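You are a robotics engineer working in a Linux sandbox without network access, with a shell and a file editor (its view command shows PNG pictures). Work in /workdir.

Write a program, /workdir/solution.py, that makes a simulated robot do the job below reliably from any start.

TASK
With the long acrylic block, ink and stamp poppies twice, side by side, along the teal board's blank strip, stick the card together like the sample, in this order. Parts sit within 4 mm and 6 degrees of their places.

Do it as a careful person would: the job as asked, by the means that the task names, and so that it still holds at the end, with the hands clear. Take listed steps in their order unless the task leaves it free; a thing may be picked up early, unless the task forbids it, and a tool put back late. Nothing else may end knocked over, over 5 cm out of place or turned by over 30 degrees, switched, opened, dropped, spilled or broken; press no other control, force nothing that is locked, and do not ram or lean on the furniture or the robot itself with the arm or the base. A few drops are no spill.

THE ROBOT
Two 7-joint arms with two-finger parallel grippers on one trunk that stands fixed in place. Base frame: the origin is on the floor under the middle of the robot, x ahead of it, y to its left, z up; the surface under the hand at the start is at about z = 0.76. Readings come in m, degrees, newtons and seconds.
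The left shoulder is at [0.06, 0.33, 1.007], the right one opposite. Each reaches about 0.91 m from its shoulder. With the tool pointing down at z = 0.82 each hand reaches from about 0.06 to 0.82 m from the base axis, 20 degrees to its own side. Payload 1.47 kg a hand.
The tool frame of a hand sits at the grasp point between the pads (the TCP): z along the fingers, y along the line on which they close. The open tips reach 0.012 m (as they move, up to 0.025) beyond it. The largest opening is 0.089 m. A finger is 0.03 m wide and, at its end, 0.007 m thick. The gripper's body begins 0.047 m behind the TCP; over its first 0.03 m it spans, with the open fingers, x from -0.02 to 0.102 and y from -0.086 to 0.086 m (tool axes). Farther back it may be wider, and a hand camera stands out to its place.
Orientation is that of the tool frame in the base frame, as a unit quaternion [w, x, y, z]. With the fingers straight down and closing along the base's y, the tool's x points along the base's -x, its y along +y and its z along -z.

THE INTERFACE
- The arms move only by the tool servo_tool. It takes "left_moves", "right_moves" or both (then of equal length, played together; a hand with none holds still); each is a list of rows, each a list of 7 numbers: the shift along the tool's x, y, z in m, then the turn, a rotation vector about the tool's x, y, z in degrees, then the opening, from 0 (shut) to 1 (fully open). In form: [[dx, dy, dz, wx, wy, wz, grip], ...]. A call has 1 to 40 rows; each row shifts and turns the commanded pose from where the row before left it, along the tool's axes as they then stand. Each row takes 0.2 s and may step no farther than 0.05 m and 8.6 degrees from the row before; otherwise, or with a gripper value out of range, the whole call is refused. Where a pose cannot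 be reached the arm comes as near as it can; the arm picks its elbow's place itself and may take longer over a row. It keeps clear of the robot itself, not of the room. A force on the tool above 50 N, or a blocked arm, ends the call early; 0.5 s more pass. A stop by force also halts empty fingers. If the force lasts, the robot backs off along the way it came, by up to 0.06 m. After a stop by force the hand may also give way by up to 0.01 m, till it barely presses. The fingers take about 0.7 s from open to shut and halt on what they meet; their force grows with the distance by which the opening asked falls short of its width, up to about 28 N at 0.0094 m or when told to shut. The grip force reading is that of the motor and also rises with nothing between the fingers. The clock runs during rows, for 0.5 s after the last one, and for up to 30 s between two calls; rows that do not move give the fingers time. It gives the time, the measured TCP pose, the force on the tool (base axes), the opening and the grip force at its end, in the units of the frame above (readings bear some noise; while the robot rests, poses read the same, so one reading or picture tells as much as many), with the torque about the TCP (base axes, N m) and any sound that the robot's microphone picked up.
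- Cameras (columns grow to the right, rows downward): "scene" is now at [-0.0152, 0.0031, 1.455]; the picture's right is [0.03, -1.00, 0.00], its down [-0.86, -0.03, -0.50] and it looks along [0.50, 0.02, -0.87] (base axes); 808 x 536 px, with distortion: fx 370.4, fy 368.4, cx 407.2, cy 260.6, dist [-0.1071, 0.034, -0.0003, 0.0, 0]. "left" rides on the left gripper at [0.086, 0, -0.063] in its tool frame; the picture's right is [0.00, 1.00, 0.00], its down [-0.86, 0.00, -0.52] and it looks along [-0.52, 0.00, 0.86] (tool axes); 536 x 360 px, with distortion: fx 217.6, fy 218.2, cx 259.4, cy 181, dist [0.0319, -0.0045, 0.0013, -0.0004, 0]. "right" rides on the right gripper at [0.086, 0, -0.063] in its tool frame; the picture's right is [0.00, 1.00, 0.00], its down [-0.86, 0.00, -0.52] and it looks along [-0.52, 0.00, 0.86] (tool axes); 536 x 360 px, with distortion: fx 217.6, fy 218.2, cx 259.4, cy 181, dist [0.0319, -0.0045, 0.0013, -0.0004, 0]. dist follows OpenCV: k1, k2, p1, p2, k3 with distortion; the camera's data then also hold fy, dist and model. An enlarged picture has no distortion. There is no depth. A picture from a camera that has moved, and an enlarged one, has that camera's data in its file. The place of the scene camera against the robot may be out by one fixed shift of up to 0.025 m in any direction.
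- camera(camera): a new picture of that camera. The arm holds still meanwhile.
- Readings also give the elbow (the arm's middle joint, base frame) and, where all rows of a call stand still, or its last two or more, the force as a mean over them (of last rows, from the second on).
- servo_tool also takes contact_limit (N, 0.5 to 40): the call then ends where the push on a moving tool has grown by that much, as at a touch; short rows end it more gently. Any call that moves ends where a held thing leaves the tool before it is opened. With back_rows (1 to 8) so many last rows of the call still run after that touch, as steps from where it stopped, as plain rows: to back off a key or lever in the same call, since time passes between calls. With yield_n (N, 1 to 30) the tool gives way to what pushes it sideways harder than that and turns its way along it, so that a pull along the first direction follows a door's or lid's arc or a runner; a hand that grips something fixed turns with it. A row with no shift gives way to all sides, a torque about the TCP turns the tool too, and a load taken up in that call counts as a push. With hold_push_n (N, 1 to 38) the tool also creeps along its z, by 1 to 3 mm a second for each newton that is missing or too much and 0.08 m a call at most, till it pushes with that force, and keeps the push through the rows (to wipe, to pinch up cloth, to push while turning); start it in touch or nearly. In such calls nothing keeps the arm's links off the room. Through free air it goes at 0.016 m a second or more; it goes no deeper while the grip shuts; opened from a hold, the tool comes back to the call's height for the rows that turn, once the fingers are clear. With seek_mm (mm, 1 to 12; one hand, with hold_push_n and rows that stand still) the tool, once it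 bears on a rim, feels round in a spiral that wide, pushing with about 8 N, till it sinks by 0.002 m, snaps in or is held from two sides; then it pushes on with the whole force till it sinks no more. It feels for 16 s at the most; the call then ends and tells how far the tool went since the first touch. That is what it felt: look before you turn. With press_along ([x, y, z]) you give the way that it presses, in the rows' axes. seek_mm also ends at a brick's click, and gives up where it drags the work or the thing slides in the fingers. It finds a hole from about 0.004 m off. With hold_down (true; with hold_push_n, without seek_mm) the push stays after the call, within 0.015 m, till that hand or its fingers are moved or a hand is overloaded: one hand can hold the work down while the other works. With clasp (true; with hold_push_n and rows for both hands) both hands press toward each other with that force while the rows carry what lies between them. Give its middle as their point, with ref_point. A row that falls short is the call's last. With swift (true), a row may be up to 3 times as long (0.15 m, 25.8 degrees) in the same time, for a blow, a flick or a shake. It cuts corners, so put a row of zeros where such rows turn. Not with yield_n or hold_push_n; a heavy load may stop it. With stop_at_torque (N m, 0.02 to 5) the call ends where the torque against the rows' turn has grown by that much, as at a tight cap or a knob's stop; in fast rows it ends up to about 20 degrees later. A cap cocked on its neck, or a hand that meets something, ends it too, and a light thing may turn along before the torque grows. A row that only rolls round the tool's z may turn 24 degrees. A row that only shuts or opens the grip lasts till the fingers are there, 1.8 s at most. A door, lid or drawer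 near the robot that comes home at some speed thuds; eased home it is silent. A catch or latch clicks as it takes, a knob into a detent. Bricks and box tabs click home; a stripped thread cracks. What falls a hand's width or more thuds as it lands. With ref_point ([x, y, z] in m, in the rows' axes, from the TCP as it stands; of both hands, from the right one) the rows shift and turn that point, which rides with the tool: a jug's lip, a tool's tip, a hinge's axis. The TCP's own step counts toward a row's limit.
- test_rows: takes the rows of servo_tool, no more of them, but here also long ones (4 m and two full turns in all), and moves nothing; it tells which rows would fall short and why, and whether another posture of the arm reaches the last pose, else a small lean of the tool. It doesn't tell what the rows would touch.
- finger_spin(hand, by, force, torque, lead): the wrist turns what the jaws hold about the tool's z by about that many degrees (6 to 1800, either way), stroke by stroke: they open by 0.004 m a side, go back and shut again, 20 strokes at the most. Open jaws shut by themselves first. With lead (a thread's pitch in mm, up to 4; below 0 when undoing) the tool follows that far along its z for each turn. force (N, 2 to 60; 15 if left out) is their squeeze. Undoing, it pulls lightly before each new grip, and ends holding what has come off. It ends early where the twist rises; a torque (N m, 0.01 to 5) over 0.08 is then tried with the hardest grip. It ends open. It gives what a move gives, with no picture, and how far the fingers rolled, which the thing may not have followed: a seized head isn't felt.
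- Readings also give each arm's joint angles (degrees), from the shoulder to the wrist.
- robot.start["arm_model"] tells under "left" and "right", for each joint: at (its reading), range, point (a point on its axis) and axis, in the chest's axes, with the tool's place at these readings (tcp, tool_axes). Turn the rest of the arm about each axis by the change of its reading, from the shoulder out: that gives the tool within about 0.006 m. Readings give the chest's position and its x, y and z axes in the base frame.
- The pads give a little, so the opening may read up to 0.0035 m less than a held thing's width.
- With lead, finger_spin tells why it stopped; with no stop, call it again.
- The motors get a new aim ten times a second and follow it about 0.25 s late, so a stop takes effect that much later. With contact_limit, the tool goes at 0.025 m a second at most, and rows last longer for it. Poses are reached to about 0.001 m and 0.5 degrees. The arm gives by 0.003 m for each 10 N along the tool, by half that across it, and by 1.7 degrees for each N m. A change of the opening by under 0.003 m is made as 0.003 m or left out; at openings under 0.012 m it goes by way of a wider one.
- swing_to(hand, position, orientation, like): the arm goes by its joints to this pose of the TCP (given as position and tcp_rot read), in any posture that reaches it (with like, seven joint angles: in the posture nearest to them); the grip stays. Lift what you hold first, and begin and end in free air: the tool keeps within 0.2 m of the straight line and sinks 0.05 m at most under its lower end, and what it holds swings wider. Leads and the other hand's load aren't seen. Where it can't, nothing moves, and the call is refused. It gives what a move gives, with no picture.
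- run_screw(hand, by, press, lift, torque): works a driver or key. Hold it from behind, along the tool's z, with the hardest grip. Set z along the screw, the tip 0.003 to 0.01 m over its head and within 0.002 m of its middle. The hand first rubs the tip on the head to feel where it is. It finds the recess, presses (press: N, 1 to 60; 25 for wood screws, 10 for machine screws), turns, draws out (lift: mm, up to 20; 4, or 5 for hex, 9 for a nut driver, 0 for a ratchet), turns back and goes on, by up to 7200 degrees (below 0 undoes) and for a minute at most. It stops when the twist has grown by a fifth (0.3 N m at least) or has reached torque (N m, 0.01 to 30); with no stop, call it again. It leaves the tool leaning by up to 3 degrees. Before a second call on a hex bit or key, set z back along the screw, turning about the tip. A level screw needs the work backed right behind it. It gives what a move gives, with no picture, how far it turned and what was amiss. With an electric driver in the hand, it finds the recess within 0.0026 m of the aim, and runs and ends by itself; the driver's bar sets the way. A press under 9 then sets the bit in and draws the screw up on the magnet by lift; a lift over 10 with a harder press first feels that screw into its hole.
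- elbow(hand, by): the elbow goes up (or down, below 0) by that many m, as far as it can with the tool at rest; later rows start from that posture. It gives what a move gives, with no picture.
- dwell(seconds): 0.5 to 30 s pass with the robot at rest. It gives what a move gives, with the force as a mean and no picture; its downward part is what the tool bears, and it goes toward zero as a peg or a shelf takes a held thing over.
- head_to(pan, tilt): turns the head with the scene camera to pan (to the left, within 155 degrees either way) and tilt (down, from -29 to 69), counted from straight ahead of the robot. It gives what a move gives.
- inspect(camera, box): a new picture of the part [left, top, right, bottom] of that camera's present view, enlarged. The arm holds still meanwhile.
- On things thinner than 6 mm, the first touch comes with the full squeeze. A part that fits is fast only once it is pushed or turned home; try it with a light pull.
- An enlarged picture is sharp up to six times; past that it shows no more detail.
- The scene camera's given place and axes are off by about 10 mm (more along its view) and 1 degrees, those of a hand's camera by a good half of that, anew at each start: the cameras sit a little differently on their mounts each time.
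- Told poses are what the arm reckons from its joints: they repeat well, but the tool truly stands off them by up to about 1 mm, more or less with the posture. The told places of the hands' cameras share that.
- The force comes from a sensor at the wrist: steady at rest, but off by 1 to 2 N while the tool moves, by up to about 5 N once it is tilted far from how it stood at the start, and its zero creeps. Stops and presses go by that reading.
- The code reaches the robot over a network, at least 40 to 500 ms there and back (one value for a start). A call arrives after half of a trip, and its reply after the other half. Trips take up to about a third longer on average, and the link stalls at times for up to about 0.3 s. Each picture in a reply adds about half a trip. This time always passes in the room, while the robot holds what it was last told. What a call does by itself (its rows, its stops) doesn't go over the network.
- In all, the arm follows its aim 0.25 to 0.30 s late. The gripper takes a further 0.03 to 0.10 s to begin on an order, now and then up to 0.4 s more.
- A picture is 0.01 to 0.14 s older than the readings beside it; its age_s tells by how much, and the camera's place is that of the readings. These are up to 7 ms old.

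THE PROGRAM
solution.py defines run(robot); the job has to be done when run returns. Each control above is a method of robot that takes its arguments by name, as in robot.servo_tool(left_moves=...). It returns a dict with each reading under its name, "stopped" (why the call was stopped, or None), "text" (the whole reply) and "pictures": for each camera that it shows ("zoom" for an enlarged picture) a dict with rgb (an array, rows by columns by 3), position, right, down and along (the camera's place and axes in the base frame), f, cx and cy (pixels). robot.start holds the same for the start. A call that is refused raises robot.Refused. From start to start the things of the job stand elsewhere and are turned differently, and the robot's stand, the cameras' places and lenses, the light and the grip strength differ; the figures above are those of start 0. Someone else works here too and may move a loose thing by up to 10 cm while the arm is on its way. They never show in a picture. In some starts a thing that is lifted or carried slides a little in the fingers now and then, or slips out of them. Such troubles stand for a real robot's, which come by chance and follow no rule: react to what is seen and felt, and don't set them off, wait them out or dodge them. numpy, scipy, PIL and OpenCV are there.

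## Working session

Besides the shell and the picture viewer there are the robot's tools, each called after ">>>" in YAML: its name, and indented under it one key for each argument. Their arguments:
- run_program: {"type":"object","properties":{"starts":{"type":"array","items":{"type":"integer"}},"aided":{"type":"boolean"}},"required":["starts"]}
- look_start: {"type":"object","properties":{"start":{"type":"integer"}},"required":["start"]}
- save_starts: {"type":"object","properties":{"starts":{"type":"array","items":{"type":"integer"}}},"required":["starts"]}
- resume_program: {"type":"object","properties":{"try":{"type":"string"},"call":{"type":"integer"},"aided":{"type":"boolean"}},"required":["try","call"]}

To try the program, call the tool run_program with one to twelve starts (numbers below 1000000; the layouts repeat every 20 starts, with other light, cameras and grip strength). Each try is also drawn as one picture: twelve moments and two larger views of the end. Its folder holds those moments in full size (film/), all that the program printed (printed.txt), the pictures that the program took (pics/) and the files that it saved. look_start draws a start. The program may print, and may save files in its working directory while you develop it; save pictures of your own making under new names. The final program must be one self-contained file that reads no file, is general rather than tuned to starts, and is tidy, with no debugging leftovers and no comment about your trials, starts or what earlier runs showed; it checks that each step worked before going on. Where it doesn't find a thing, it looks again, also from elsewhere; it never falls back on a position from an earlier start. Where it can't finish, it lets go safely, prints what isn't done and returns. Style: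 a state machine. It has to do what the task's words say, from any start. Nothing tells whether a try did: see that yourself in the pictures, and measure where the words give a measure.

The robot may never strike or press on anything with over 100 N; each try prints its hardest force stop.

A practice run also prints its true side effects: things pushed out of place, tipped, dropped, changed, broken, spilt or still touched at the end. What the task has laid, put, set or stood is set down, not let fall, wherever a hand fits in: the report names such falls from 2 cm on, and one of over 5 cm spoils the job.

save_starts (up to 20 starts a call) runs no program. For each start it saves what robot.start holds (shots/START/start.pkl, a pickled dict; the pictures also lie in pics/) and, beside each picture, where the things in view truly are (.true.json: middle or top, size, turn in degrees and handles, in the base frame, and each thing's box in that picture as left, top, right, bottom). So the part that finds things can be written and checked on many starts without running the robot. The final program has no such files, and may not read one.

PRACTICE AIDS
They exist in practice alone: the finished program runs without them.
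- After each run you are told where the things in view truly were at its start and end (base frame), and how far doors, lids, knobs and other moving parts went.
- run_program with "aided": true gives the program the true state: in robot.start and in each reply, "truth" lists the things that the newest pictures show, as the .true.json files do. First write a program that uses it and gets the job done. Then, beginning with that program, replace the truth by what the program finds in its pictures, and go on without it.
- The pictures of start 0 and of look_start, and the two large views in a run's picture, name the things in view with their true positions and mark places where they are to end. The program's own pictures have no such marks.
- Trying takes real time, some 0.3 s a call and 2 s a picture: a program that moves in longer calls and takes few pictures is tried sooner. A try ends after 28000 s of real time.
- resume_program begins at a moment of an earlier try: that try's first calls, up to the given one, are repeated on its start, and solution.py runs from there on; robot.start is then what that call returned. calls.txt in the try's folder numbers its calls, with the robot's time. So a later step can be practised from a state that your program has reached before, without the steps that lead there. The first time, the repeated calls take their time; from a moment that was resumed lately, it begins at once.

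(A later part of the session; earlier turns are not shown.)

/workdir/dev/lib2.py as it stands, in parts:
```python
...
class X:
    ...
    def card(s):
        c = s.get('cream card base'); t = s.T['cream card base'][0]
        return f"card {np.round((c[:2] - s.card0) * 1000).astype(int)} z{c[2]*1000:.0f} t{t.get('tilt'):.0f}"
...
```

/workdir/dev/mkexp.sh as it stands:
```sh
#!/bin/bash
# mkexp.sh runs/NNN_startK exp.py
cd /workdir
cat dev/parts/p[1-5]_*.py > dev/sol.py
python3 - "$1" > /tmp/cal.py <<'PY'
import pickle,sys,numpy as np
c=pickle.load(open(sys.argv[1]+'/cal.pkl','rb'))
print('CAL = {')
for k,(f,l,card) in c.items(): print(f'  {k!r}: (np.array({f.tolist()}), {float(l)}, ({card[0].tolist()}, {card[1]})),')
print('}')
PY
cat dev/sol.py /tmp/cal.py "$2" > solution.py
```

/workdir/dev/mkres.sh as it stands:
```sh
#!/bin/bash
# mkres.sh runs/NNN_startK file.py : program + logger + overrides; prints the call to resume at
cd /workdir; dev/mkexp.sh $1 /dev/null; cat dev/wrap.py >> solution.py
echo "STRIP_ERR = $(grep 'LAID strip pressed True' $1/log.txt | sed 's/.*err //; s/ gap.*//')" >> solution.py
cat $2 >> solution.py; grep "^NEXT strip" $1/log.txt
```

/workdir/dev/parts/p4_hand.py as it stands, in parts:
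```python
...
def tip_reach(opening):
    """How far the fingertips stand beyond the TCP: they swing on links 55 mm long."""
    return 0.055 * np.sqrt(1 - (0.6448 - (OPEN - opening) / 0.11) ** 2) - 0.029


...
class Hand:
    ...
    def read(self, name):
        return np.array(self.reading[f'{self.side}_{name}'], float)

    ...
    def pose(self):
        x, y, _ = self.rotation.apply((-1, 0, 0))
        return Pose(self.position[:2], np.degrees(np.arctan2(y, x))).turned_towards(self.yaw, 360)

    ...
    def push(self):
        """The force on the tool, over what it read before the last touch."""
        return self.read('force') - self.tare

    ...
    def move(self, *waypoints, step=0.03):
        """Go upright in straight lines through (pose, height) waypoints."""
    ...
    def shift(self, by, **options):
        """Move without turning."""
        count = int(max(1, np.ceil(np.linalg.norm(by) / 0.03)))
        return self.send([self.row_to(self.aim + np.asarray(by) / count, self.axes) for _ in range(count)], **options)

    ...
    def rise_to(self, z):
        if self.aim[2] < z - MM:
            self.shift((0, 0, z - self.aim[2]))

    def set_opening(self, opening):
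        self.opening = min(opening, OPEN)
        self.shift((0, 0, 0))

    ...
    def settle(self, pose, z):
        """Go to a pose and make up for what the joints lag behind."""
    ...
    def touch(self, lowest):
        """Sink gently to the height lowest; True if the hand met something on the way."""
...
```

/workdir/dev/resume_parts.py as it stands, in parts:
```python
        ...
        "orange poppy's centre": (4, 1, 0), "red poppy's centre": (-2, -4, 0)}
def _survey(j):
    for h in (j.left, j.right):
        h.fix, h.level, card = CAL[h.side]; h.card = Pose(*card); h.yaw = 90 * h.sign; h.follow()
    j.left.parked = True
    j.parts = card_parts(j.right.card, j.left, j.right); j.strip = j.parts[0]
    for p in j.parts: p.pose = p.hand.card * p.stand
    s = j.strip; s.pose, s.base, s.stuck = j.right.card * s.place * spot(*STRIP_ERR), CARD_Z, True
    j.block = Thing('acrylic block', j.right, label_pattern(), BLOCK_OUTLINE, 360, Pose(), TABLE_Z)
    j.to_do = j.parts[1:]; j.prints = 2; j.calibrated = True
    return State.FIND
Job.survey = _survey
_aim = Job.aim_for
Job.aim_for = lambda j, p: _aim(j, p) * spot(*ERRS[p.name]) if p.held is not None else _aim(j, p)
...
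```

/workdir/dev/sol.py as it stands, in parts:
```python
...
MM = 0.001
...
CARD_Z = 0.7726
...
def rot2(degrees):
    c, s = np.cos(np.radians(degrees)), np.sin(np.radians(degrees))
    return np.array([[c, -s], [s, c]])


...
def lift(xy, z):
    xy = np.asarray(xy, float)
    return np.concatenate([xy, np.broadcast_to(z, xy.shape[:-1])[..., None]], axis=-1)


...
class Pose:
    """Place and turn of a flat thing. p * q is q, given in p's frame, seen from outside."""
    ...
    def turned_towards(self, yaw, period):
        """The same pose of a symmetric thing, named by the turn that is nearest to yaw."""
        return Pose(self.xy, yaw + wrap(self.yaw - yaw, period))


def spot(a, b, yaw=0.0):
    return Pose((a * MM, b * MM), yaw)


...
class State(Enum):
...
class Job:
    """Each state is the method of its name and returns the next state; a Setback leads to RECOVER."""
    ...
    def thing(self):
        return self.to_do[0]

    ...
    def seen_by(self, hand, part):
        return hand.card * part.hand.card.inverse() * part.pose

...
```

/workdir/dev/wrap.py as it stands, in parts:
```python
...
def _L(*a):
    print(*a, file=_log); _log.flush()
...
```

>>> resume_program:
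  try: "065_start10"
  call: 276
  aided: true

```text
start 10: the program ran to its end; ended at 683 s after 334 calls; force stops 0; side effects: none; picture: runs/066_start10/film.png
truly, at the start (base frame, m): long acrylic block middle [0.539, -0.444, 0.772], turned 21.0 degrees; blank strip middle [0.337, -0.212, 0.78], turned -90.0 degrees; red dotted border middle [0.415, -0.212, 0.78], turned -90.0 degrees; red dotted border middle [0.457, -0.212, 0.78], turned -90.0 degrees; green banner middle [0.453, 0.12, 0.78], turned -90.0 degrees; red paper poppy middle [0.393, 0.158, 0.78], turned -90.0 degrees; orange paper poppy middle [0.393, 0.086, 0.78], turned -90.0 degrees; black poppy centre middle [0.329, 0.158, 0.781], turned -90.0 degrees; black poppy centre middle [0.329, 0.086, 0.781], turned -90.0 degrees; sample card easel middle [0.454, -0.04, 0.831], turned -90.0 degrees; black ink pad middle [0.403, -0.387, 0.769], turned -2.0 degrees; teal layout board middle [0.385, -0.04, 0.769], turned -90.0 degrees; cream card base middle [0.345, -0.04, 0.772], turned -90.0 degrees; poppy field cling stamp middle [0.54, -0.444, 0.762], turned -159.0 degrees; grid paper middle [0.686, -0.002, 0.763], its own corners [[0.547, 0.214, 0.763], [0.546, -0.218, 0.763], [0.825, -0.219, 0.763], [0.826, 0.213, 0.763]], 100% lying open; white card strip middle [0.702, -0.005, 0.765], its own corners [[0.675, 0.066, 0.766], [0.672, -0.074, 0.765], [0.729, -0.075, 0.765], [0.732, 0.064, 0.766]], 100% lying open
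truly, at the end (base frame, m): long acrylic block middle [0.539, -0.443, 0.772], turned 20.0 degrees; blank strip middle [0.358, -0.039, 0.774], turned -91.0 degrees; red dotted border middle [0.321, -0.043, 0.774], turned -91.0 degrees; red dotted border middle [0.456, -0.212, 0.78], turned -90.0 degrees; green banner middle [0.453, 0.12, 0.78], turned -90.0 degrees; red paper poppy middle [0.393, 0.158, 0.78], turned -90.0 degrees; orange paper poppy middle [0.393, 0.086, 0.78], turned -90.0 degrees; black poppy centre middle [0.329, 0.158, 0.781], turned -90.0 degrees; black poppy centre middle [0.329, 0.086, 0.781], turned -90.0 degrees; cream card base middle [0.344, -0.04, 0.772], turned -90.0 degrees; teal layout board middle [0.384, -0.04, 0.769], turned -90.0 degrees; sample card easel middle [0.453, -0.04, 0.831], turned -90.0 degrees; black ink pad middle [0.404, -0.385, 0.769], turned -2.0 degrees; poppy field cling stamp middle [0.539, -0.443, 0.762], turned -160.0 degrees; grid paper middle [0.686, -0.002, 0.763], its own corners [[0.547, 0.214, 0.763], [0.546, -0.218, 0.763], [0.825, -0.219, 0.763], [0.826, 0.213, 0.763]], 100% lying open; white card strip middle [0.702, -0.005, 0.765], its own corners [[0.675, 0.066, 0.766], [0.672, -0.074, 0.765], [0.729, -0.075, 0.765], [0.732, 0.064, 0.766]], 100% lying open
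truly, parts that move: stamp cleaner spray trigger turns from 0 (shut) to 20 (open) degrees: -0 at the start, -0 to -0 on the way, -0 at the end; plate of the stamping platform turns from 0 (shut) to 108 (open) degrees: -0.2 at the start, -0.2 to -0.2 on the way, -0.2 at the end
```

```bash
cd /workdir; d=$(ls -d runs/* | tail -1); cat $d/exp.txt
```

```text
laid FREE n23 max 0.1 moved 3 rel [-23  -3   2]
dab (0, 35) 7 lean 8   -> BOND n8 max 0.9 moved 1 rel [-23  -3   2]
dab (0, -35) 7 lean 8   -> BOND n6 max 2.9 moved 0 rel [-23  -3   2]
dab (0, 0) 7 lean 8   -> BOND n7 max 2.9 moved 0 rel [-23  -3   2]
dab (0, 35) 7 lean 8   -> BOND n6 max 2.7 moved 0 rel [-23  -3   2]
dab (0, 0) 7 lean 0   -> BOND n6 max 2.4 moved 0 rel [-23  -3   2]
dab (0, -35) 7 lean 8   -> BOND n5 max 1.5 moved 0 rel [-23  -3   2]
dab (0, 0) 3 lean 8   -> BOND n5 max 1.2 moved 0 rel [-23  -3   2]
dab (0, 0) 7 lean 8   -> BOND n6 max 2.2 moved 0 rel [-23  -3   2]
dab (0, 35) 7 lean 8   -> BOND n6 max 3.0 moved 0 rel [-23  -3   2]
dab (0, -35) 7 lean 8   -> BOND n6 max 2.8 moved 0 rel [-23  -3   2]
dab (0, 0) 7 lean 8   -> BOND n3 max 1.0 moved 0 rel [-23  -3   2]
dab (0, 35) 7 lean 8   -> BOND n7 max 2.4 moved -1 rel [-22  -3   2]
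dab (0, 0) 7 lean 0   -> BOND n6 max 2.4 moved -1 rel [-23  -3   2]
dab (0, -35) 7 lean 8   -> BOND n6 max 2.5 moved -1 rel [-23  -3   2]
dab (0, 0) 3 lean 8   -> BOND n6 max 2.6 moved -1 rel [-23  -3   2]
dab (0, 0) 7 lean 8   -> BOND n3 max 1.3 moved 0 rel [-23  -3   2]
```

```bash
cd /workdir/dev; python3 - <<'EOF'
s=open('resume_parts.py').read()
a=s.index("def _survey"); b=s.index("_aim = Job.aim_for")
head=s[a:b]
head=head.replace("    j.to_do = j.parts[1:]","    l = j.parts[1]; l.pose, l.base = j.right.card * l.place * spot(-1.7, 0.1, -0.9), CARD_Z\n    j.to_do = j.parts[1:]")
open('resume_probe.py','w').write('\n'+head+'''
def _probe(j, h, p, label):
    R = rot2(h.card.yaw); pose = j.seen_by(h, p); d = -R[:, 1]
    start = pose.xy + R @ (-3 * MM if p is j.parts[1] else 1 * MM, 87.5 * MM)
    h.rise_to(0.83); h.set_opening(0); yaw = Pose(start, h.card.yaw + 90).turned_towards(h.yaw, 180).yaw
    h.move((Pose(start, yaw), 0.83)); h.settle(Pose(start, yaw), p.base + p.thickness + 4 * MM + tip_reach(0)); hit = h.touch(p.base + 1.2 * MM + tip_reach(0)); F = []
    for k in range(20 * (not hit)):
        h.shift(lift(0.3 * MM * d, 0)); F.append(round(float(-h.push[:2] @ d), 1))
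        if F[-1] > 0.8: break
    h.shift(lift(-3 * MM * d, 0)); h.rise_to(0.83)
    _L('PROBE', p.name, label, 'HIT' if hit else 'BOND' if F[-1] > 0.8 else 'FREE', len(F), max(F, default=0))
_next, _lay = Job.next, Job.lay
def _n(j):
    _probe(j, j.thing.hand, j.parts[1], 'after pressing ' + j.thing.name); return _next(j)
def _l(j):
    r = _lay(j)
    if r is State.FIND and j.thing.hand is j.left and not j.thing.beneath: _probe(j, j.thing.hand, j.parts[1], 'after laying ' + j.thing.name)
    return r
Job.next, Job.lay = _n, _l
_fin = Job.finish
def _finish(j):
    _probe(j, j.left, j.parts[2], 'end'); return _fin(j)
Job.finish = _finish
''')
EOF
./mkres.sh runs/065_start10 dev/resume_probe.py; awk '/^LAY orange poppy call/{p=1} /^FINISH/{p=0} p' ../runs/065_start10/log.txt | grep -E "^LAY|touch" | cut -c1-110
```

```text
NEXT strip call 248 t 284.8 cpu 31
LAY orange poppy call 360 t 430.4 cpu 40
   touch False at [302.2, -90.7, 801.6] tip 775.7 low 801.9 F [-0.1, -0.1, 0.0]
   touch False at [392.4, 160.3, 798.9] tip 773.6 low 798.7 F [0.1, -0.2, 0.1]
LAY red poppy call 400 t 480.1 cpu 41
   touch False at [301.5, -57.9, 802.6] tip 776.7 low 801.9 F [-0.1, -0.3, 0.0]
   touch False at [452.3, 120.9, 799.0] tip 773.4 low 798.8 F [0.1, 0.5, -0.3]
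LAY banner call 440 t 525.5 cpu 43
   touch False at [304.7, -6.3, 802.4] tip 776.4 low 802.0 F [0.1, 0.1, -0.3]
   touch False at [328.2, 87.5, 803.7] tip 777.8 low 803.7 F [0.3, 0.3, 0.1]
LAY orange poppy's centre call 479 t 568.8 cpu 44
   touch False at [303.9, -91.1, 801.8] tip 775.8 low 801.9 F [-0.1, -0.3, 0.1]
   touch False at [327.7, 159.5, 803.6] tip 777.7 low 803.7 F [-0.2, 0.0, 0.1]
LAY red poppy's centre call 517 t 607.9 cpu 45
   touch False at [303.5, -60.5, 802.3] tip 776.3 low 801.9 F [0.0, -0.2, 0.0]
```

>>> resume_program:
  try: "065_start10"
  call: 276
  aided: true

```text
start 10: the program ran to its end; ended at 1041 s after 731 calls; force stops 0; side effects: none; picture: runs/067_start10/film.png
truly, at the start (base frame, m): long acrylic block middle [0.539, -0.444, 0.772], turned 21.0 degrees; blank strip middle [0.337, -0.212, 0.78], turned -90.0 degrees; red dotted border middle [0.415, -0.212, 0.78], turned -90.0 degrees; red dotted border middle [0.457, -0.212, 0.78], turned -90.0 degrees; green banner middle [0.453, 0.12, 0.78], turned -90.0 degrees; red paper poppy middle [0.393, 0.158, 0.78], turned -90.0 degrees; orange paper poppy middle [0.393, 0.086, 0.78], turned -90.0 degrees; black poppy centre middle [0.329, 0.158, 0.781], turned -90.0 degrees; black poppy centre middle [0.329, 0.086, 0.781], turned -90.0 degrees; sample card easel middle [0.454, -0.04, 0.831], turned -90.0 degrees; black ink pad middle [0.403, -0.387, 0.769], turned -2.0 degrees; teal layout board middle [0.385, -0.04, 0.769], turned -90.0 degrees; cream card base middle [0.345, -0.04, 0.772], turned -90.0 degrees; poppy field cling stamp middle [0.54, -0.444, 0.762], turned -159.0 degrees; grid paper middle [0.686, -0.002, 0.763], its own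 corners [[0.547, 0.214, 0.763], [0.546, -0.218, 0.763], [0.825, -0.219, 0.763], [0.826, 0.213, 0.763]], 100% lying open; white card strip middle [0.702, -0.005, 0.765], its own corners [[0.675, 0.066, 0.766], [0.672, -0.074, 0.765], [0.729, -0.075, 0.765], [0.732, 0.064, 0.766]], 100% lying open
truly, at the end (base frame, m): long acrylic block middle [0.539, -0.443, 0.772], turned 20.0 degrees; blank strip middle [0.357, -0.044, 0.774], turned -91.0 degrees; red dotted border middle [0.323, -0.041, 0.774], turned -91.0 degrees; red dotted border middle [0.393, -0.04, 0.774], turned -91.0 degrees; green banner middle [0.303, -0.008, 0.774], turned -89.0 degrees; red paper poppy middle [0.303, -0.061, 0.774], turned -94.0 degrees; orange paper poppy middle [0.305, -0.092, 0.774], turned -94.0 degrees; black poppy centre middle [0.303, -0.06, 0.777], turned -92.0 degrees; black poppy centre middle [0.31, -0.091, 0.777], turned -92.0 degrees; stamp cleaner spray trigger middle [0.548, -0.72, 0.94], turned to -0.0 degrees (shut 0.0, open 20.0); black ink pad middle [0.404, -0.385, 0.769], turned -2.0 degrees; poppy field cling stamp middle [0.539, -0.443, 0.762], turned -160.0 degrees; stamp cleaner spray middle [0.575, -0.735, 0.872], turned -30.0 degrees; stamp scrub pad middle [0.595, -0.6, 0.767], turned -93.0 degrees; plate of the stamping platform middle [0.626, 0.52, 0.775], turned to -0.2 degrees (shut 0.0, open 108.0); butterfly cling stamp middle [0.63, 0.52, 0.77], turned 90.0 degrees
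truly, parts that move: plate of the stamping platform turns from 0 (shut) to 108 (open) degrees: -0.2 at the start, -0.2 to -0.2 on the way, -0.2 at the end; poppy stamp case lid turns from 0 (shut) to 184 (open) degrees: -0 at the start, -0 to -0 on the way, -0 at the end; stamp cleaner spray trigger turns from 0 (shut) to 20 (open) degrees: -0 at the start, -0 to -0 on the way, -0 at the end
lay: stopped in row 4 (left hand): the held thing left the tool; the commanded pose is now the measured one
The card is stamped and stuck together.
```

```bash
cd /workdir; d=$(ls -d runs/* | tail -1); grep -E "^PROBE|^BONDS|CLING|SETBACK" $d/log.txt
```

```text
PROBE lower border after pressing lower border BOND 18 1.9
PROBE lower border after pressing upper border BOND 19 1.7
PROBE lower border after laying orange poppy BOND 12 1.0
PROBE lower border after pressing orange poppy BOND 15 1.3
PROBE lower border after laying red poppy BOND 16 2.4
PROBE lower border after pressing red poppy BOND 15 1.6
PROBE lower border after laying banner BOND 17 2.4
PROBE lower border after pressing banner BOND 15 2.1
   SETBACK lay stopped in row 4 (left hand): the held thing left the tool; the commanded pose is now the measured one
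PROBE lower border after pressing orange poppy's centre BOND 14 1.0
PROBE lower border after pressing red poppy's centre BOND 17 1.5
PROBE upper border end BOND 19 2.0
BONDS oraC FREE 18 0.2 d3 | redC ok 11 1.1 d1 | ban ok 9 1.5 d0 | ora FREE 18 0.5 d4 | red ok 14 1.7 d1 | low ok 12 2.5 d1 | str FREE 18 0.3 d4
```

```bash
cd /workdir; cat dev/build.sh; wc -l dev/parts/*.py; cat dev/parts/p5_job.py
```

```text
#!/bin/bash
cd /workdir/dev
cat parts/p[1-5]_*.py > sol.py
if [ "$1" = final ]; then cp sol.py ../solution.py; else cat sol.py wrap.py > ../solution.py; fi
python3 -c "import sol" && wc -l sol.py
  114 dev/parts/p1_geometry.py
  248 dev/parts/p2_vision.py
  137 dev/parts/p3_things.py
  196 dev/parts/p4_hand.py
  671 dev/parts/p5_job.py
 1366 total
# ---------------------------------------------------------------- the job

INK_FORCE, STAMP_FORCE, STICK_FORCE = 14.0, 20.0, 7.0
BLOCK_CARRY_Z = 0.80     # heights of a carried thing's base: low, in case it slips out
PART_CARRY_Z = 0.7875
LANE = 18 * MM           # parts travel along this line of the card, clear of easel and stands
GAP = 1.8 * MM           # left between neighbours, so that none comes to lie on another's edge
LEAN = 8.0               # of a hand that presses a part on: a finger's edge clings less than the flat tips
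WIPE = 3 * MM            # the fingertips slide this far to come off a part that clings to them
SUPPORTS = (TABLE_Z, BOARD_Z, CARD_Z, CARD_Z + PAPER, STAND_Z, STAND_Z + PAPER)
MOST_PICKS, MOST_NUDGES, MOST_WIPES, MOST_SETBACKS, MOST_STAMPINGS = 8, 6, 6, 8, 4


class State(Enum):
    SURVEY = auto()          # arms aside; find board, ink pad and block
    CALIBRATE = auto()       # each hand measures its camera and its height on the card
    FIND = auto()            # look at the thing in turn and decide what it needs
    PICK = auto()
    INK = auto()
    STAMP = auto()
    CHECK_PRINT = auto()
    PUT_BACK = auto()        # the block
    LAY = auto()             # a part
    BRUSH = auto()           # off a neighbour's edge
    NUDGE = auto()           # into its place
    PRESS = auto()
    WIPE_OFF = auto()        # the fingertips from a part that clings to them
    NEXT = auto()
    RECOVER = auto()
    FINISH = auto()
    DONE = auto()


class Job:
    """Each state is the method of its name and returns the next state; a Setback leads to RECOVER."""

    def __init__(self, robot):
        self.robot = robot
        self.left, self.right = Hand(robot, 'left'), Hand(robot, 'right')
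        self.card_pattern = Pattern(pale, CARD_OUTLINE, 8 * MM, 0.5 * MM, least=0.45)
        self.print_pattern = print_pattern()
        self.block = self.pad = self.strip = self.block_home = self.label_photo = None
        self.parts, self.to_do = [], []
        self.calibrated = False
        self.block_step = State.INK                  # what comes next with the block in hand
        self.prints = self.stampings = self.setbacks = 0
        self.flaws = []

    def run(self):
        state = State.SURVEY
        while state is not State.DONE:
            try:
                state = getattr(self, state.name.lower())()
            except (Setback, self.robot.Refused) as trouble:
                print(f'{state.name.lower()}: {trouble}')
                self.setbacks += 1
                if state is State.FINISH:
                    break
                state = State.RECOVER if self.setbacks <= MOST_SETBACKS else State.FINISH
        self.report()

    @property
    def thing(self):
        return self.to_do[0]

    # ------------------------------------------------------------ states

    def survey(self):
        for hand in (self.left, self.right):
            hand.park()
        card = self.find_board()
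        self.left.card = self.right.card = card
        self.parts = card_parts(card, self.left, self.right)
        self.strip = self.parts[0]
        beside_board = card * spot(150, -370)
        self.block = Thing('acrylic block', self.right, label_pattern(), BLOCK_OUTLINE, 360, beside_board,
                           TABLE_Z, face=LABEL_Z - TABLE_Z, thickness=0.02, bite=16 * MM)
        self.pad = Thing('ink pad', self.right, Pattern(navy, FELT_OUTLINE, 5 * MM), FELT_OUTLINE, 180,
                         beside_board, TABLE_Z, 0.0125)
        self.to_do = [self.block] + self.parts
        for thing in (self.block, self.pad):
            self.search_with_head(thing)
        return State.CALIBRATE

    def calibrate(self):
        rough = self.right.card
        self.calibrate_hand(self.left)
        self.left.park()
        self.right.card = self.left.card
        self.calibrate_hand(self.right)
        for part in self.parts:
            part.pose = part.hand.card * part.stand
        for thing in (self.block, self.pad):
            thing.pose = self.right.card * rough.inverse() * thing.pose
        self.locate(self.pad)
        self.calibrated = True
        return State.FIND

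    def find(self):
        thing = self.thing
        self.other_hand().park()
        view = self.locate(thing)
        if thing is self.block:
            if self.block_home is None:
                self.block_home, self.label_photo = thing.pose, photo_pattern(view, LABEL_OUTLINE, thing.pose, LABEL_Z)
            at_home = thing.pose.close_to(self.block_home, 0.035, 15) and thing.base == TABLE_Z
            return State.NEXT if self.prints == len(PRINT_PLACES) and at_home else State.PICK
        if thing is self.strip and thing.pattern.colour is white:
            self.judge_prints(view)
            thing.pattern = photo_pattern(view, thing.outline, thing.pose, thing.base + thing.face)
        if self.card_has_moved(thing.hand, view):
            return State.FIND
        if thing.stuck:
            if not self.in_place(thing, 4 * MM, 6):
                self.flaws.append(f'the {thing.name} is stuck off its place')
            return State.NEXT
        if not self.in_place(thing, 15 * MM, 36 if thing.slack == 0 else 10):
            return State.PICK
        gap = clearance(thing.pose.at(thing.outline), self.stuck_outlines(thing.hand, thing.place_z))
        if gap < GAP / 2 and not thing.brushed:
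            return State.BRUSH
        straight = min(4.0, np.degrees(4.4 * MM / np.ptp(thing.outline[:, 1])))
        return State.PRESS if self.in_place(thing, 3 * MM, straight) or thing.nudges >= MOST_NUDGES else State.NUDGE

    def pick(self):
        thing, hand = self.thing, self.thing.hand
        if thing.picks >= MOST_PICKS:
            return State.FINISH
        thing.picks += 1
        pose = self.best_grip(thing)[0]
        thing.failed_grips.append(pose)
        top = thing.base + thing.thickness + tip_reach(thing.width)      # the hand's height with the tips at its top
        swing = tip_reach(thing.width) - tip_reach(hand.opening)         # the tips sink as they close
        hand.fly(pose, top + 0.02, self.opening_for(thing))
        hand.settle(pose, top + 5 * MM)
        if hand.touch(top - thing.bite):
            if hand.position[2] + swing > top - (12 * MM if thing is self.block else MM):
                raise Setback(f'the fingers landed on something at the {thing.name}')
            hand.shift((0, 0, swing))
        hand.set_opening(0 if thing is self.block else thing.width - 4 * MM)
        if not hand.holding:
            raise Setback(f'the fingers missed the {thing.name}')
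        thing.failed_grips.clear()
        thing.held, thing.hang, thing.brushed = pose.inverse() * thing.pose, hand.position[2] - thing.base, False
        if self.block_step is State.STAMP:
            self.block_step = State.INK
        self.measure_grip(thing)
        hand.rise_to(self.carry_height(thing))
        return self.use_for(thing)

    def ink(self):
        self.locate(self.pad)
        felt = self.pad.pose.turned_towards(self.right.card.yaw, 180)
        for a in (2.5, -2.5):    # the felt is hardly larger than the stamp
            self.set_stamp_on(felt * spot(a, 0), FELT_Z)
            if self.block.hang - tip_reach(self.block.width) > 10 * MM:
                self.release(self.block, FELT_Z)     # it has slid down: take it anew while the pad bears it
                return State.FIND
            self.right.press(INK_FORCE, 0.5)
        self.block_step = State.STAMP
        return self.block_step

    def stamp(self):
        self.locate(self.strip)
        self.set_stamp_on(self.strip.pose * PRINT_PLACES[self.prints], self.strip.base + PAPER)
        self.block_step = State.CHECK_PRINT
        self.stampings += 1
        self.right.press(STAMP_FORCE, 1.5)
        return self.block_step

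    def check_print(self):
        self.go_beside(self.pad)
        view = self.head_view(self.strip.pose, 0.12)
        strip, _ = self.strip.find_in(view, self.strip.pose, self.strip.base, 0.05, 10)
        if strip is None:
            raise Setback('the strip is out of sight')
        place = strip * PRINT_PLACES[self.prints]
        if match(view, self.print_pattern, place, self.strip.base + PAPER, 12 * MM, 8)[1] >= self.print_pattern.least:
            self.prints += 1
        elif self.stampings >= MOST_STAMPINGS:
            return State.FINISH
        self.block_step = State.INK if self.prints < len(PRINT_PLACES) else State.PUT_BACK
        return self.block_step

    def put_back(self):
        hand, block = self.right, self.block
        for a, b in ((0, 0), (30, 0), (-30, 0), (0, 30), (0, -30)):
            self.bring_block(self.block_home * spot(a, b), TABLE_Z + 0.02)
            if hand.touch(TABLE_Z + block.hang - 5 * MM) and hand.position[2] - block.hang < TABLE_Z + 4 * MM:
                self.release(block, TABLE_Z)
                return State.FIND
        raise Setback('there is no room for the block')

    def lay(self):
        part, hand = self.thing, self.thing.hand
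        hover = part.place_z + 7 * MM + part.depth
        self.carry(part, hand.card * part.place)
        hand.move((self.hand_pose(part, hand.card * part.place), hover))
        if self.card_has_moved(hand, self.look_past_load(hand)):
            return State.LAY
        pose = self.hand_pose(part, self.aim_for(part))
        hand.fly(pose, hover)
        hand.settle(pose, hover)
        self.check_held(part)
        if self.finger_room(part, hand.pose, self.stuck_outlines(hand)) < 5 * MM:
            hand.touch(CARD_Z + PAPER + MM + part.depth)             # the tips stay off the stuck parts
        elif not hand.touch(part.place_z + part.depth - 3 * MM):
            raise Setback(f'the {part.name} met nothing at its place')
        self.release(part, part.place_z)
        return State.FIND

    def brush(self):
        """Pass the fingertips from the neighbours over the part's edge: should it lean on them, it drops off."""
        part = self.thing
        outward = np.sign(part.place.xy[0] - self.strip.place.xy[0])
        part.brushed = True
        for b in part.ends:
            start = np.array((-outward * (part.width / 2 + 11 * MM), b))
            self.sweep(part.pose.at(start), part.pose.at(start + (outward * 8 * MM, 0)), CARD_Z + PAPER + 1.2 * MM)
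        return State.FIND

    def nudge(self):
        """Push the part to its place with the side of the fingertips, from where it stands out most."""
        part, hand = self.thing, self.thing.hand
        part.nudges += 1
        aim = self.aim_for(part)
        off = aim.inverse() * part.pose.turned_towards(aim.yaw, part.symmetry or 1)
        reach = part.outline.max(axis=0) + TIPS_OUTLINE.max(axis=0)
        neighbours = self.stuck_outlines(hand, part.place_z)
        pushes = [(off.at((0, b)), np.array((1, 0))) for b in part.ends] + [(off.xy, np.array((0, 1)))]
        for point, axis in sorted(pushes, key=lambda push: -abs(push[0] @ push[1])):
            error, side = abs(point @ axis), axis * np.sign(point @ axis)
            start, end = point + side * (reach + 4 * MM), point + side * (reach - error)
            if error > MM and clearance(aim.at(start + TIPS_OUTLINE), neighbours) > MM:
                self.sweep(aim.at(start), aim.at(end), part.base + 0.8 * MM)
                part.pose = Pose((part.pose.xy + aim.xy) / 2, part.pose.yaw)
                return State.FIND
        return State.PRESS

    def press(self):
        part, hand = self.thing, self.thing.hand
        a_axis, b_axis = rot2(hand.card.yaw).T
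        for b in part.press_spots:
            self.poise(hand, part.pose.at((0, b * MM)) + TIPS_EDGE * a_axis)
            hand.lean(lift(-LEAN * b_axis, 0))
            marks = self.marks_around(part)
            if not hand.dab(STICK_FORCE):
                raise Setback(f'the fingertips met nothing at the {part.name}')
            if not self.stays_behind(part, marks):
                return State.WIPE_OFF
        part.stuck = True
        return State.FIND

    def wipe_off(self):
        """Set what clings to the fingertips down again, and slide them off it."""
        part, hand = self.thing, self.thing.hand
        part.wipes += 1
        top = part.base + part.thickness + tip_reach(0)
        hand.shift((0, 0, top + 4 * MM - hand.aim[2]))
        if not hand.touch(top - 3 * MM):
            raise Setback(f'the fingertips met nothing at the {part.name}')
        hand.press(STICK_FORCE, 0.5, rest=0.6 * MM)
        for _ in range(3):
            hand.shift(lift(rot2(hand.card.yaw) @ (0, (-1) ** part.wipes * WIPE / 3), 0))
        if part.wipes > MOST_WIPES:
            return State.FINISH
        marks = self.marks_around(part)
        hand.shift((0, 0, 6 * MM))
        return State.FIND if self.stays_behind(part, marks) else State.WIPE_OFF

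    def next(self):
        self.to_do.pop(0)
        self.setbacks = 0
        return State.FIND if self.to_do else State.FINISH

    def recover(self):
        if not self.calibrated:
            return State.SURVEY
        thing, hand = self.thing, self.thing.hand
        if thing.held is not None:
            if hand.holding:
                hand.rise_to(self.carry_height(thing))
                return self.use_for(thing)
            thing.pose, thing.held = hand.pose * thing.held, None
        elif hand.holding:
            hand.set_opening(self.opening_for(thing))
        hand.rise_to(self.look_height(thing))
        self.other_hand().park()
        if self.setbacks > 2:
            hand.park()
        self.search(thing)
        return State.FIND

    def finish(self):
        if self.to_do and self.thing.held is not None and self.thing.hand.holding:
            thing = self.thing
            if thing is self.block:
                thing.hand.move((self.hand_pose(thing, self.block_home), self.carry_height(thing)))
            thing.hand.touch(TABLE_Z + thing.depth - 3 * MM)
            self.release(thing, thing.hand.position[2] - thing.hang)
        for hand in (self.left, self.right):
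            hand.park()
        return State.DONE

    def report(self):
        undone = [f'print {number} is missing' for number in range(self.prints + 1, len(PRINT_PLACES) + 1)]
        if self.block in self.to_do and self.block.picks:
            undone.append('the block may not be back in its place')
        undone += [f'the {part.name} is not stuck on' for part in self.parts if not part.stuck]
        undone += self.flaws
        print('Not done: ' + '; '.join(undone) + '.' if undone else 'The card is stamped and stuck together.')

    # ------------------------------------------------------------ finding things
< truncated lines 326-378 >
... card.close_to(old, 4 * MM, 3)

    def seek_card(self, hand):
        """Find the card anew, from high above."""
        card = hand.card
        for reach, turn in ((0.12, 30), (0.02, 5)):
            hand.fly(card * spot(-10, 0, 90 * hand.sign), TRAVEL_Z)
            view = self.look_past_load(hand)
            card, quality = match(view, self.card_pattern, card, CARD_Z, reach, turn)
        if quality < self.card_pattern.least:
            raise Setback('the card is not in sight')
        return fit_card(view, card) or card

    def head_view(self, pose, half):
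        """An enlarged picture from the head of the square around a pose."""
        whole = View(self.robot.camera(camera='scene')['pictures']['scene'])
        corners = whole.project(lift(pose.xy + rectangle(2, 2) / MM * half, BOARD_Z))
        size = np.array(whole.clear.shape[::-1])
        low = np.clip(corners.min(axis=0), 0, size - 40)
        box = [int(value) for value in (*low, *np.clip(corners.max(axis=0), low + 40, size))]
        return View(self.robot.inspect(camera='scene', box=box)['pictures']['zoom'])

    def look_past_load(self, hand):
        """A view from a hand, without the thing that it carries."""
        view, load, z = hand.look(), self.thing, hand.position[2]
        if load.held is not None:
            view.hide(prism((hand.pose * load.held).at(1.05 * load.outline), z - load.depth,
                            z - load.hang + load.thickness))
        return view

    def look_for(self, thing):
        return self.hide_lookalikes(self.look_past_load(thing.hand), thing)

    def hide_lookalikes(self, view, thing):
        if thing.place is not None:
            for part in self.parts:
                if part is not thing and part.pattern.colour is thing.pattern.colour:
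                    self.hide_part(view, thing.hand, part)
        return view

    def hide_part(self, view, hand, part):
        view.hide(prism(self.seen_by(hand, part).at(part.outline), part.base, part.base + part.thickness))

    def locate(self, thing):
        """Bring a thing's pose up to date from close by; returns the view that shows it."""
        for _ in range(4):
            if self.block.held is not None:
                self.go_beside(thing)
            else:
                thing.hand.fly(self.best_grip(thing)[0], self.look_height(thing), self.opening_for(thing))
            view = self.look_for(thing)
            pose, _ = thing.find_in(view, thing.pose, thing.base, 0.03, 12)
            if pose is None:
                self.search(thing)
                continue
            as_expected = pose.close_to(thing.pose, 6 * MM, 8)
            thing.pose = pose
            if as_expected:
                return view
            self.measure_base(thing)
        raise Setback(f'the {thing.name} is not seen clearly')

    def search(self, thing):
        """Look for a thing from above, from several sides, and at last with the head."""
        hand, last = thing.hand, thing.pose
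        yaw = hand.yaw if self.block.held is not None else hand.card.yaw + 90 * hand.sign
        supports = (TABLE_Z,) if thing is self.pad else (TABLE_Z, CARD_Z, STAND_Z)
        for a, back in ((0, 0.03), (0.04, 0.11), (0.04, -0.06)):
            hand.fly(Pose(last.xy + (a, 0), yaw) * Pose((-back, 0)), TRAVEL_Z)
            if self.spot_in(self.look_for(thing), thing, last, 0.13, supports):
                break
        else:
            hand.park()
            self.search_with_head(thing)
        self.measure_base(thing)

    def search_with_head(self, thing):
        for x, y in ((0, 0), (0.2, 0), (0, -0.25), (0, 0.25), (0.2, -0.25), (0.2, 0.25)):
            middle = Pose(thing.pose.xy + (x, y), thing.pose.yaw)
            view = self.hide_lookalikes(self.head_view(middle, 0.2), thing)
            if self.spot_in(view, thing, middle, 0.2, (thing.base,)):
                return
        raise Setback(f'the {thing.name} is nowhere in sight')

    def spot_in(self, view, thing, middle, reach, supports):
        """Search a wide area of a view, at any turn; True if the thing is there."""
        easel = thing.hand.card.at(EASEL_OUTLINE)
        view.hide(prism(easel, BOARD_Z, EASEL_Z))
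        finds = [(*thing.find_in(view, middle, base, reach, 180), base) for base in supports]
        pose, _, base = max(finds, key=lambda find: find[1])
        if pose is None or depth_in(easel, pose.xy) > -15 * MM:
            return False
        thing.pose, thing.base = pose, base
        return True

    def measure_base(self, thing):
        """Find what a thing lies on: at its true height, views from two sides agree on its place."""
        if thing is self.pad:
            return
        hand, views = thing.hand, []
        for side in (1, -1):
            if self.block.held is not None:
                self.go_beside(thing, 20 * MM * (side - 1))
            else:
                grip = self.best_grip(thing)[0]
                hand.fly(grip * spot(-20, 0) if side < 0 else grip * spot(20, 0), thing.base + 0.12)
            views.append(self.look_for(thing))
        finds = []
        for base in SUPPORTS:
            (first, quality), (second, other) = (thing.find_in(view, thing.pose, base, 0.03, 12) for view in views)
            if first and second:
                finds.append((first.distance(second) / MM - 5 * (quality + other), base, second))
        if finds:
            _, thing.base, thing.pose = min(finds, key=lambda find: find[0])

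    def measure_grip(self, thing):
        """See how a thing sits in the fingers that have just closed on it; their pads set a part's turn."""
        if thing is self.block:
            return self.watch_block()
        hand = thing.hand
        pose, _ = thing.find_in(self.hide_lookalikes(hand.look(), thing), hand.pose * thing.held, thing.base, 8 * MM, 12)
        if pose is not None:
            thing.held = Pose(hand.pose.local(pose.xy), thing.held.yaw)

    def watch_block(self):
        """See how the block sits now; its label's size in the picture tells how far it has slid."""
        hand, block = self.right, self.block
        self.check_held(block)
        view, near = hand.look(), hand.pose * block.held

        def fit(hang):
            return *match(view, self.label_photo, near, hand.position[2] - hang + block.face, 0.014, 6), hang

        best = fit(block.hang)
        for step in (MM, -MM):
            while (other := fit(best[2] + step))[1] > best[1] + 0.002:
                best = other
        if best[1] >= self.label_photo.least:
            block.held, block.hang = hand.pose.inverse() * best[0], best[2]

    def check_held(self, thing):
        if not thing.hand.holding:
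            raise Setback(f'the {thing.name} slipped out')

    def judge_prints(self, view):
        for number, place in enumerate(PRINT_PLACES, 1):
            place = self.strip.pose * place
            found, _ = match(view, self.print_pattern, place, self.strip.base + PAPER, 12 * MM, 8)
            if not found.close_to(place, 4 * MM, 6):
                self.flaws.append(f'print {number} is off its place')

    # ------------------------------------------------------------ planning

    def other_hand(self):
        return self.left if self.thing.hand is self.right else self.right

    def use_for(self, thing):
        """The state that goes on with a thing in the hand."""
        return self.block_step if thing is self.block else State.LAY

    def seen_by(self, hand, part):
        return hand.card * part.hand.card.inverse() * part.pose

    def in_place(self, part, distance, degrees):
        place = part.hand.card * part.place
        return part.pose.close_to(place, distance, degrees if part.symmetry else 180, part.symmetry or 360)

    def opening_for(self, thing):
        return OPEN if thing is self.block else thing.width + 12 * MM

    def look_height(self, thing):
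        return max(thing.base, BOARD_Z) + 0.058

    def carry_height(self, thing):
        return thing.depth + max(BLOCK_CARRY_Z if thing is self.block else PART_CARRY_Z, thing.base + 8 * MM)

    def stuck_outlines(self, hand, level=CARD_Z):
        """The outlines of the stuck parts that stand above a level."""
        return [self.seen_by(hand, part).at(part.outline) for part in self.parts
                if part.stuck and part.base + part.thickness > level + MM]

    def finger_room(self, thing, pose, outlines):
        """How far the fingertips beside a thing stay from these outlines, with the hand at this pose."""
        across = thing.width / 2 / MM + 7
        return min(clearance(pose.at(rectangle(30, 12, (0, side * across))), outlines) for side in (1, -1))

    def best_grip(self, thing):
        """The hand's pose for taking a thing, and the room that its fingers have there."""
        hand = thing.hand
        others = [part for part in self.parts if part is not thing]
        in_the_way = [self.seen_by(hand, part).at(part.outline) for part in others
                      if part.base + part.face > thing.base + MM]
        if thing.base < STAND_Z or thing.failed_grips:
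            in_the_way += [(hand.card * part.stand).at((0.75, 0.9) * part.outline) for part in self.parts]
        choices = []
        for grip in thing.grips():
            pose = (thing.pose * grip).turned_towards(162 * hand.sign, 360)
            if not 35 <= hand.sign * pose.yaw <= 290:
                continue
            room = self.finger_room(thing, pose, in_the_way)
            from_easel = clearance(pose.at(CAMERA_OUTLINE), [hand.card.at(EASEL_OUTLINE)])
            failures = sum(pose.close_to(failed, 12 * MM, 15) for failed in thing.failed_grips)
            merit = (min(room, MM) + 3 * min(from_easel, 6 * MM) - 2 * MM * failures
                     - 0.05 * np.linalg.norm(grip.xy) - 0.002 * MM * abs(pose.yaw - 90 * hand.sign))
            choices.append((merit, pose, room))
        return max(choices, key=lambda choice: choice[0])[1:]

    def aim_for(self, part):
        """The part's place, eased away from the neighbours that are stuck already."""
        hand = part.hand
        place = hand.card * part.place
        if part.beneath:
            return Pose((place.xy + part.beneath.pose.xy) / 2, place.yaw)
        neighbours = self.stuck_outlines(hand)
        changes = [(a, 0, yaw) for a in np.arange(-1.75, 2, 0.25) for yaw in (-1, -0.5, 0, 0.5, 1)]
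        poses = [place * spot(*change) for change in sorted(changes, key=lambda change: np.dot((1, 0, 0.3), np.abs(change)))]
        return max(poses, key=lambda pose: round(min(clearance(pose.at(part.outline), neighbours), GAP), 4))

    def hand_pose(self, thing, pose):
        """Where the hand has to be for the thing in it to have this pose."""
        return (pose * thing.held.inverse()).turned_towards(162 * thing.hand.sign, 360)

    # ------------------------------------------------------------ handling

    def go_beside(self, thing, farther=0.0):
        """With the block in hand, go where the camera sees past it to a thing."""
        hand = self.right
        over = self.hand_pose(self.block, Pose(thing.pose.xy, hand.card.yaw))
        aside = (0.09 if thing is self.pad else 0.07) + farther
        hand.rise_to(self.carry_height(self.block))
        hand.move((Pose(over.at((5 * MM, 0)) + rot2(hand.card.yaw) @ (aside, 0), over.yaw),
                   self.carry_height(self.block)))

    def carry(self, thing, pose):
        """Carry a thing low over a pose."""
        hand, z = thing.hand, self.carry_height(thing)
        hand.rise_to(z)
        goal = self.hand_pose(thing, pose)
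        here, there = hand.card.inverse() * hand.pose, hand.card.inverse() * goal
        if thing is not self.block and abs(here.xy[1] - there.xy[1]) > 0.03:
            hand.move(*((hand.card * Pose((LANE, end.xy[1]), end.yaw), z) for end in (here, there)))
        hand.move((goal, z))

    def bring_block(self, pose, base):
        """Carry the block over a pose, and lower it to base until it is seen to hang just there."""
        hand, block = self.right, self.block
        self.carry(block, pose)
        self.watch_block()
        for _ in range(3):
            hang = block.hang
            hand.settle(self.hand_pose(block, pose), base + block.depth)
            self.watch_block()
            if abs(block.hang - hang) < 1.5 * MM and (hand.pose * block.held).close_to(pose, 1 * MM, 1.5):
                break

    def set_stamp_on(self, pose, level):
        """Lower the stamp straight down until it touches what lies at this pose and level."""
        self.bring_block(pose, level + 6 * MM)
        if not self.right.touch(level + self.block.hang - 4 * MM):
            raise Setback('the stamp met nothing')

    def poise(self, hand, xy):
        """Bring the shut fingertips over a point of the card, just clear of the parts, without swinging the camera round."""
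        if hand.opening > 0:
            hand.set_opening(0)
        pose = Pose(xy, hand.card.yaw + 90).turned_towards(hand.yaw, 180)
        z = self.thing.base + self.thing.thickness + 6 * MM + tip_reach(0)
        hand.rise_to(z)
        hand.settle(pose, z)

    def sweep(self, start, end, level):
        """Move the shut fingertips gently from start to end at this level, unless something is in their way."""
        hand = self.thing.hand
        self.poise(hand, start)
        if not hand.touch(level + tip_reach(0)):
            hand.shift(lift(end - start, 0), contact_limit=3.0)
            hand.shift(lift(2 * MM * (start - end) / np.linalg.norm(start - end), 0))

    def marks_around(self, part):
        """How the card looks around the fingertips that are over a part."""
        hand, corner = part.hand, CARD_OUTLINE.max(axis=0)
        around = np.clip(hand.card.local(hand.pose.xy) + rectangle(70, 70), -corner, corner)
        return photo_pattern(hand.look(), around, hand.card, CARD_Z + PAPER)

    def stays_behind(self, part, marks):
        """With the fingertips just raised from a part: True if neither the card nor the part comes up with them."""
        hand = part.hand
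        view = hand.look()
        resting, *lifted = (match(view, marks, hand.card, CARD_Z + PAPER + rise * MM, 0.7 * MM, 0)[1]
                            for rise in (0, 3, 4.5, 6))
        if resting < max(lifted):
            return False
        hand.rise_to(self.look_height(part))
        view, rise = self.look_for(part), hand.position[2] - tip_reach(0) - part.base - part.thickness
        resting, lifted = (part.find_in(view, part.pose, base, 8 * MM, 6)[1] for base in (part.base, part.base + rise))
        return resting > max(lifted, 0.5)

    def release(self, thing, base):
        hand = thing.hand
        thing.pose, thing.base, thing.held = hand.pose * thing.held, base, None
        hand.set_opening(OPEN if thing is self.block else thing.width + 8 * MM)
        hand.rise_to(self.look_height(thing))


def run(robot):
    Job(robot).run()
```

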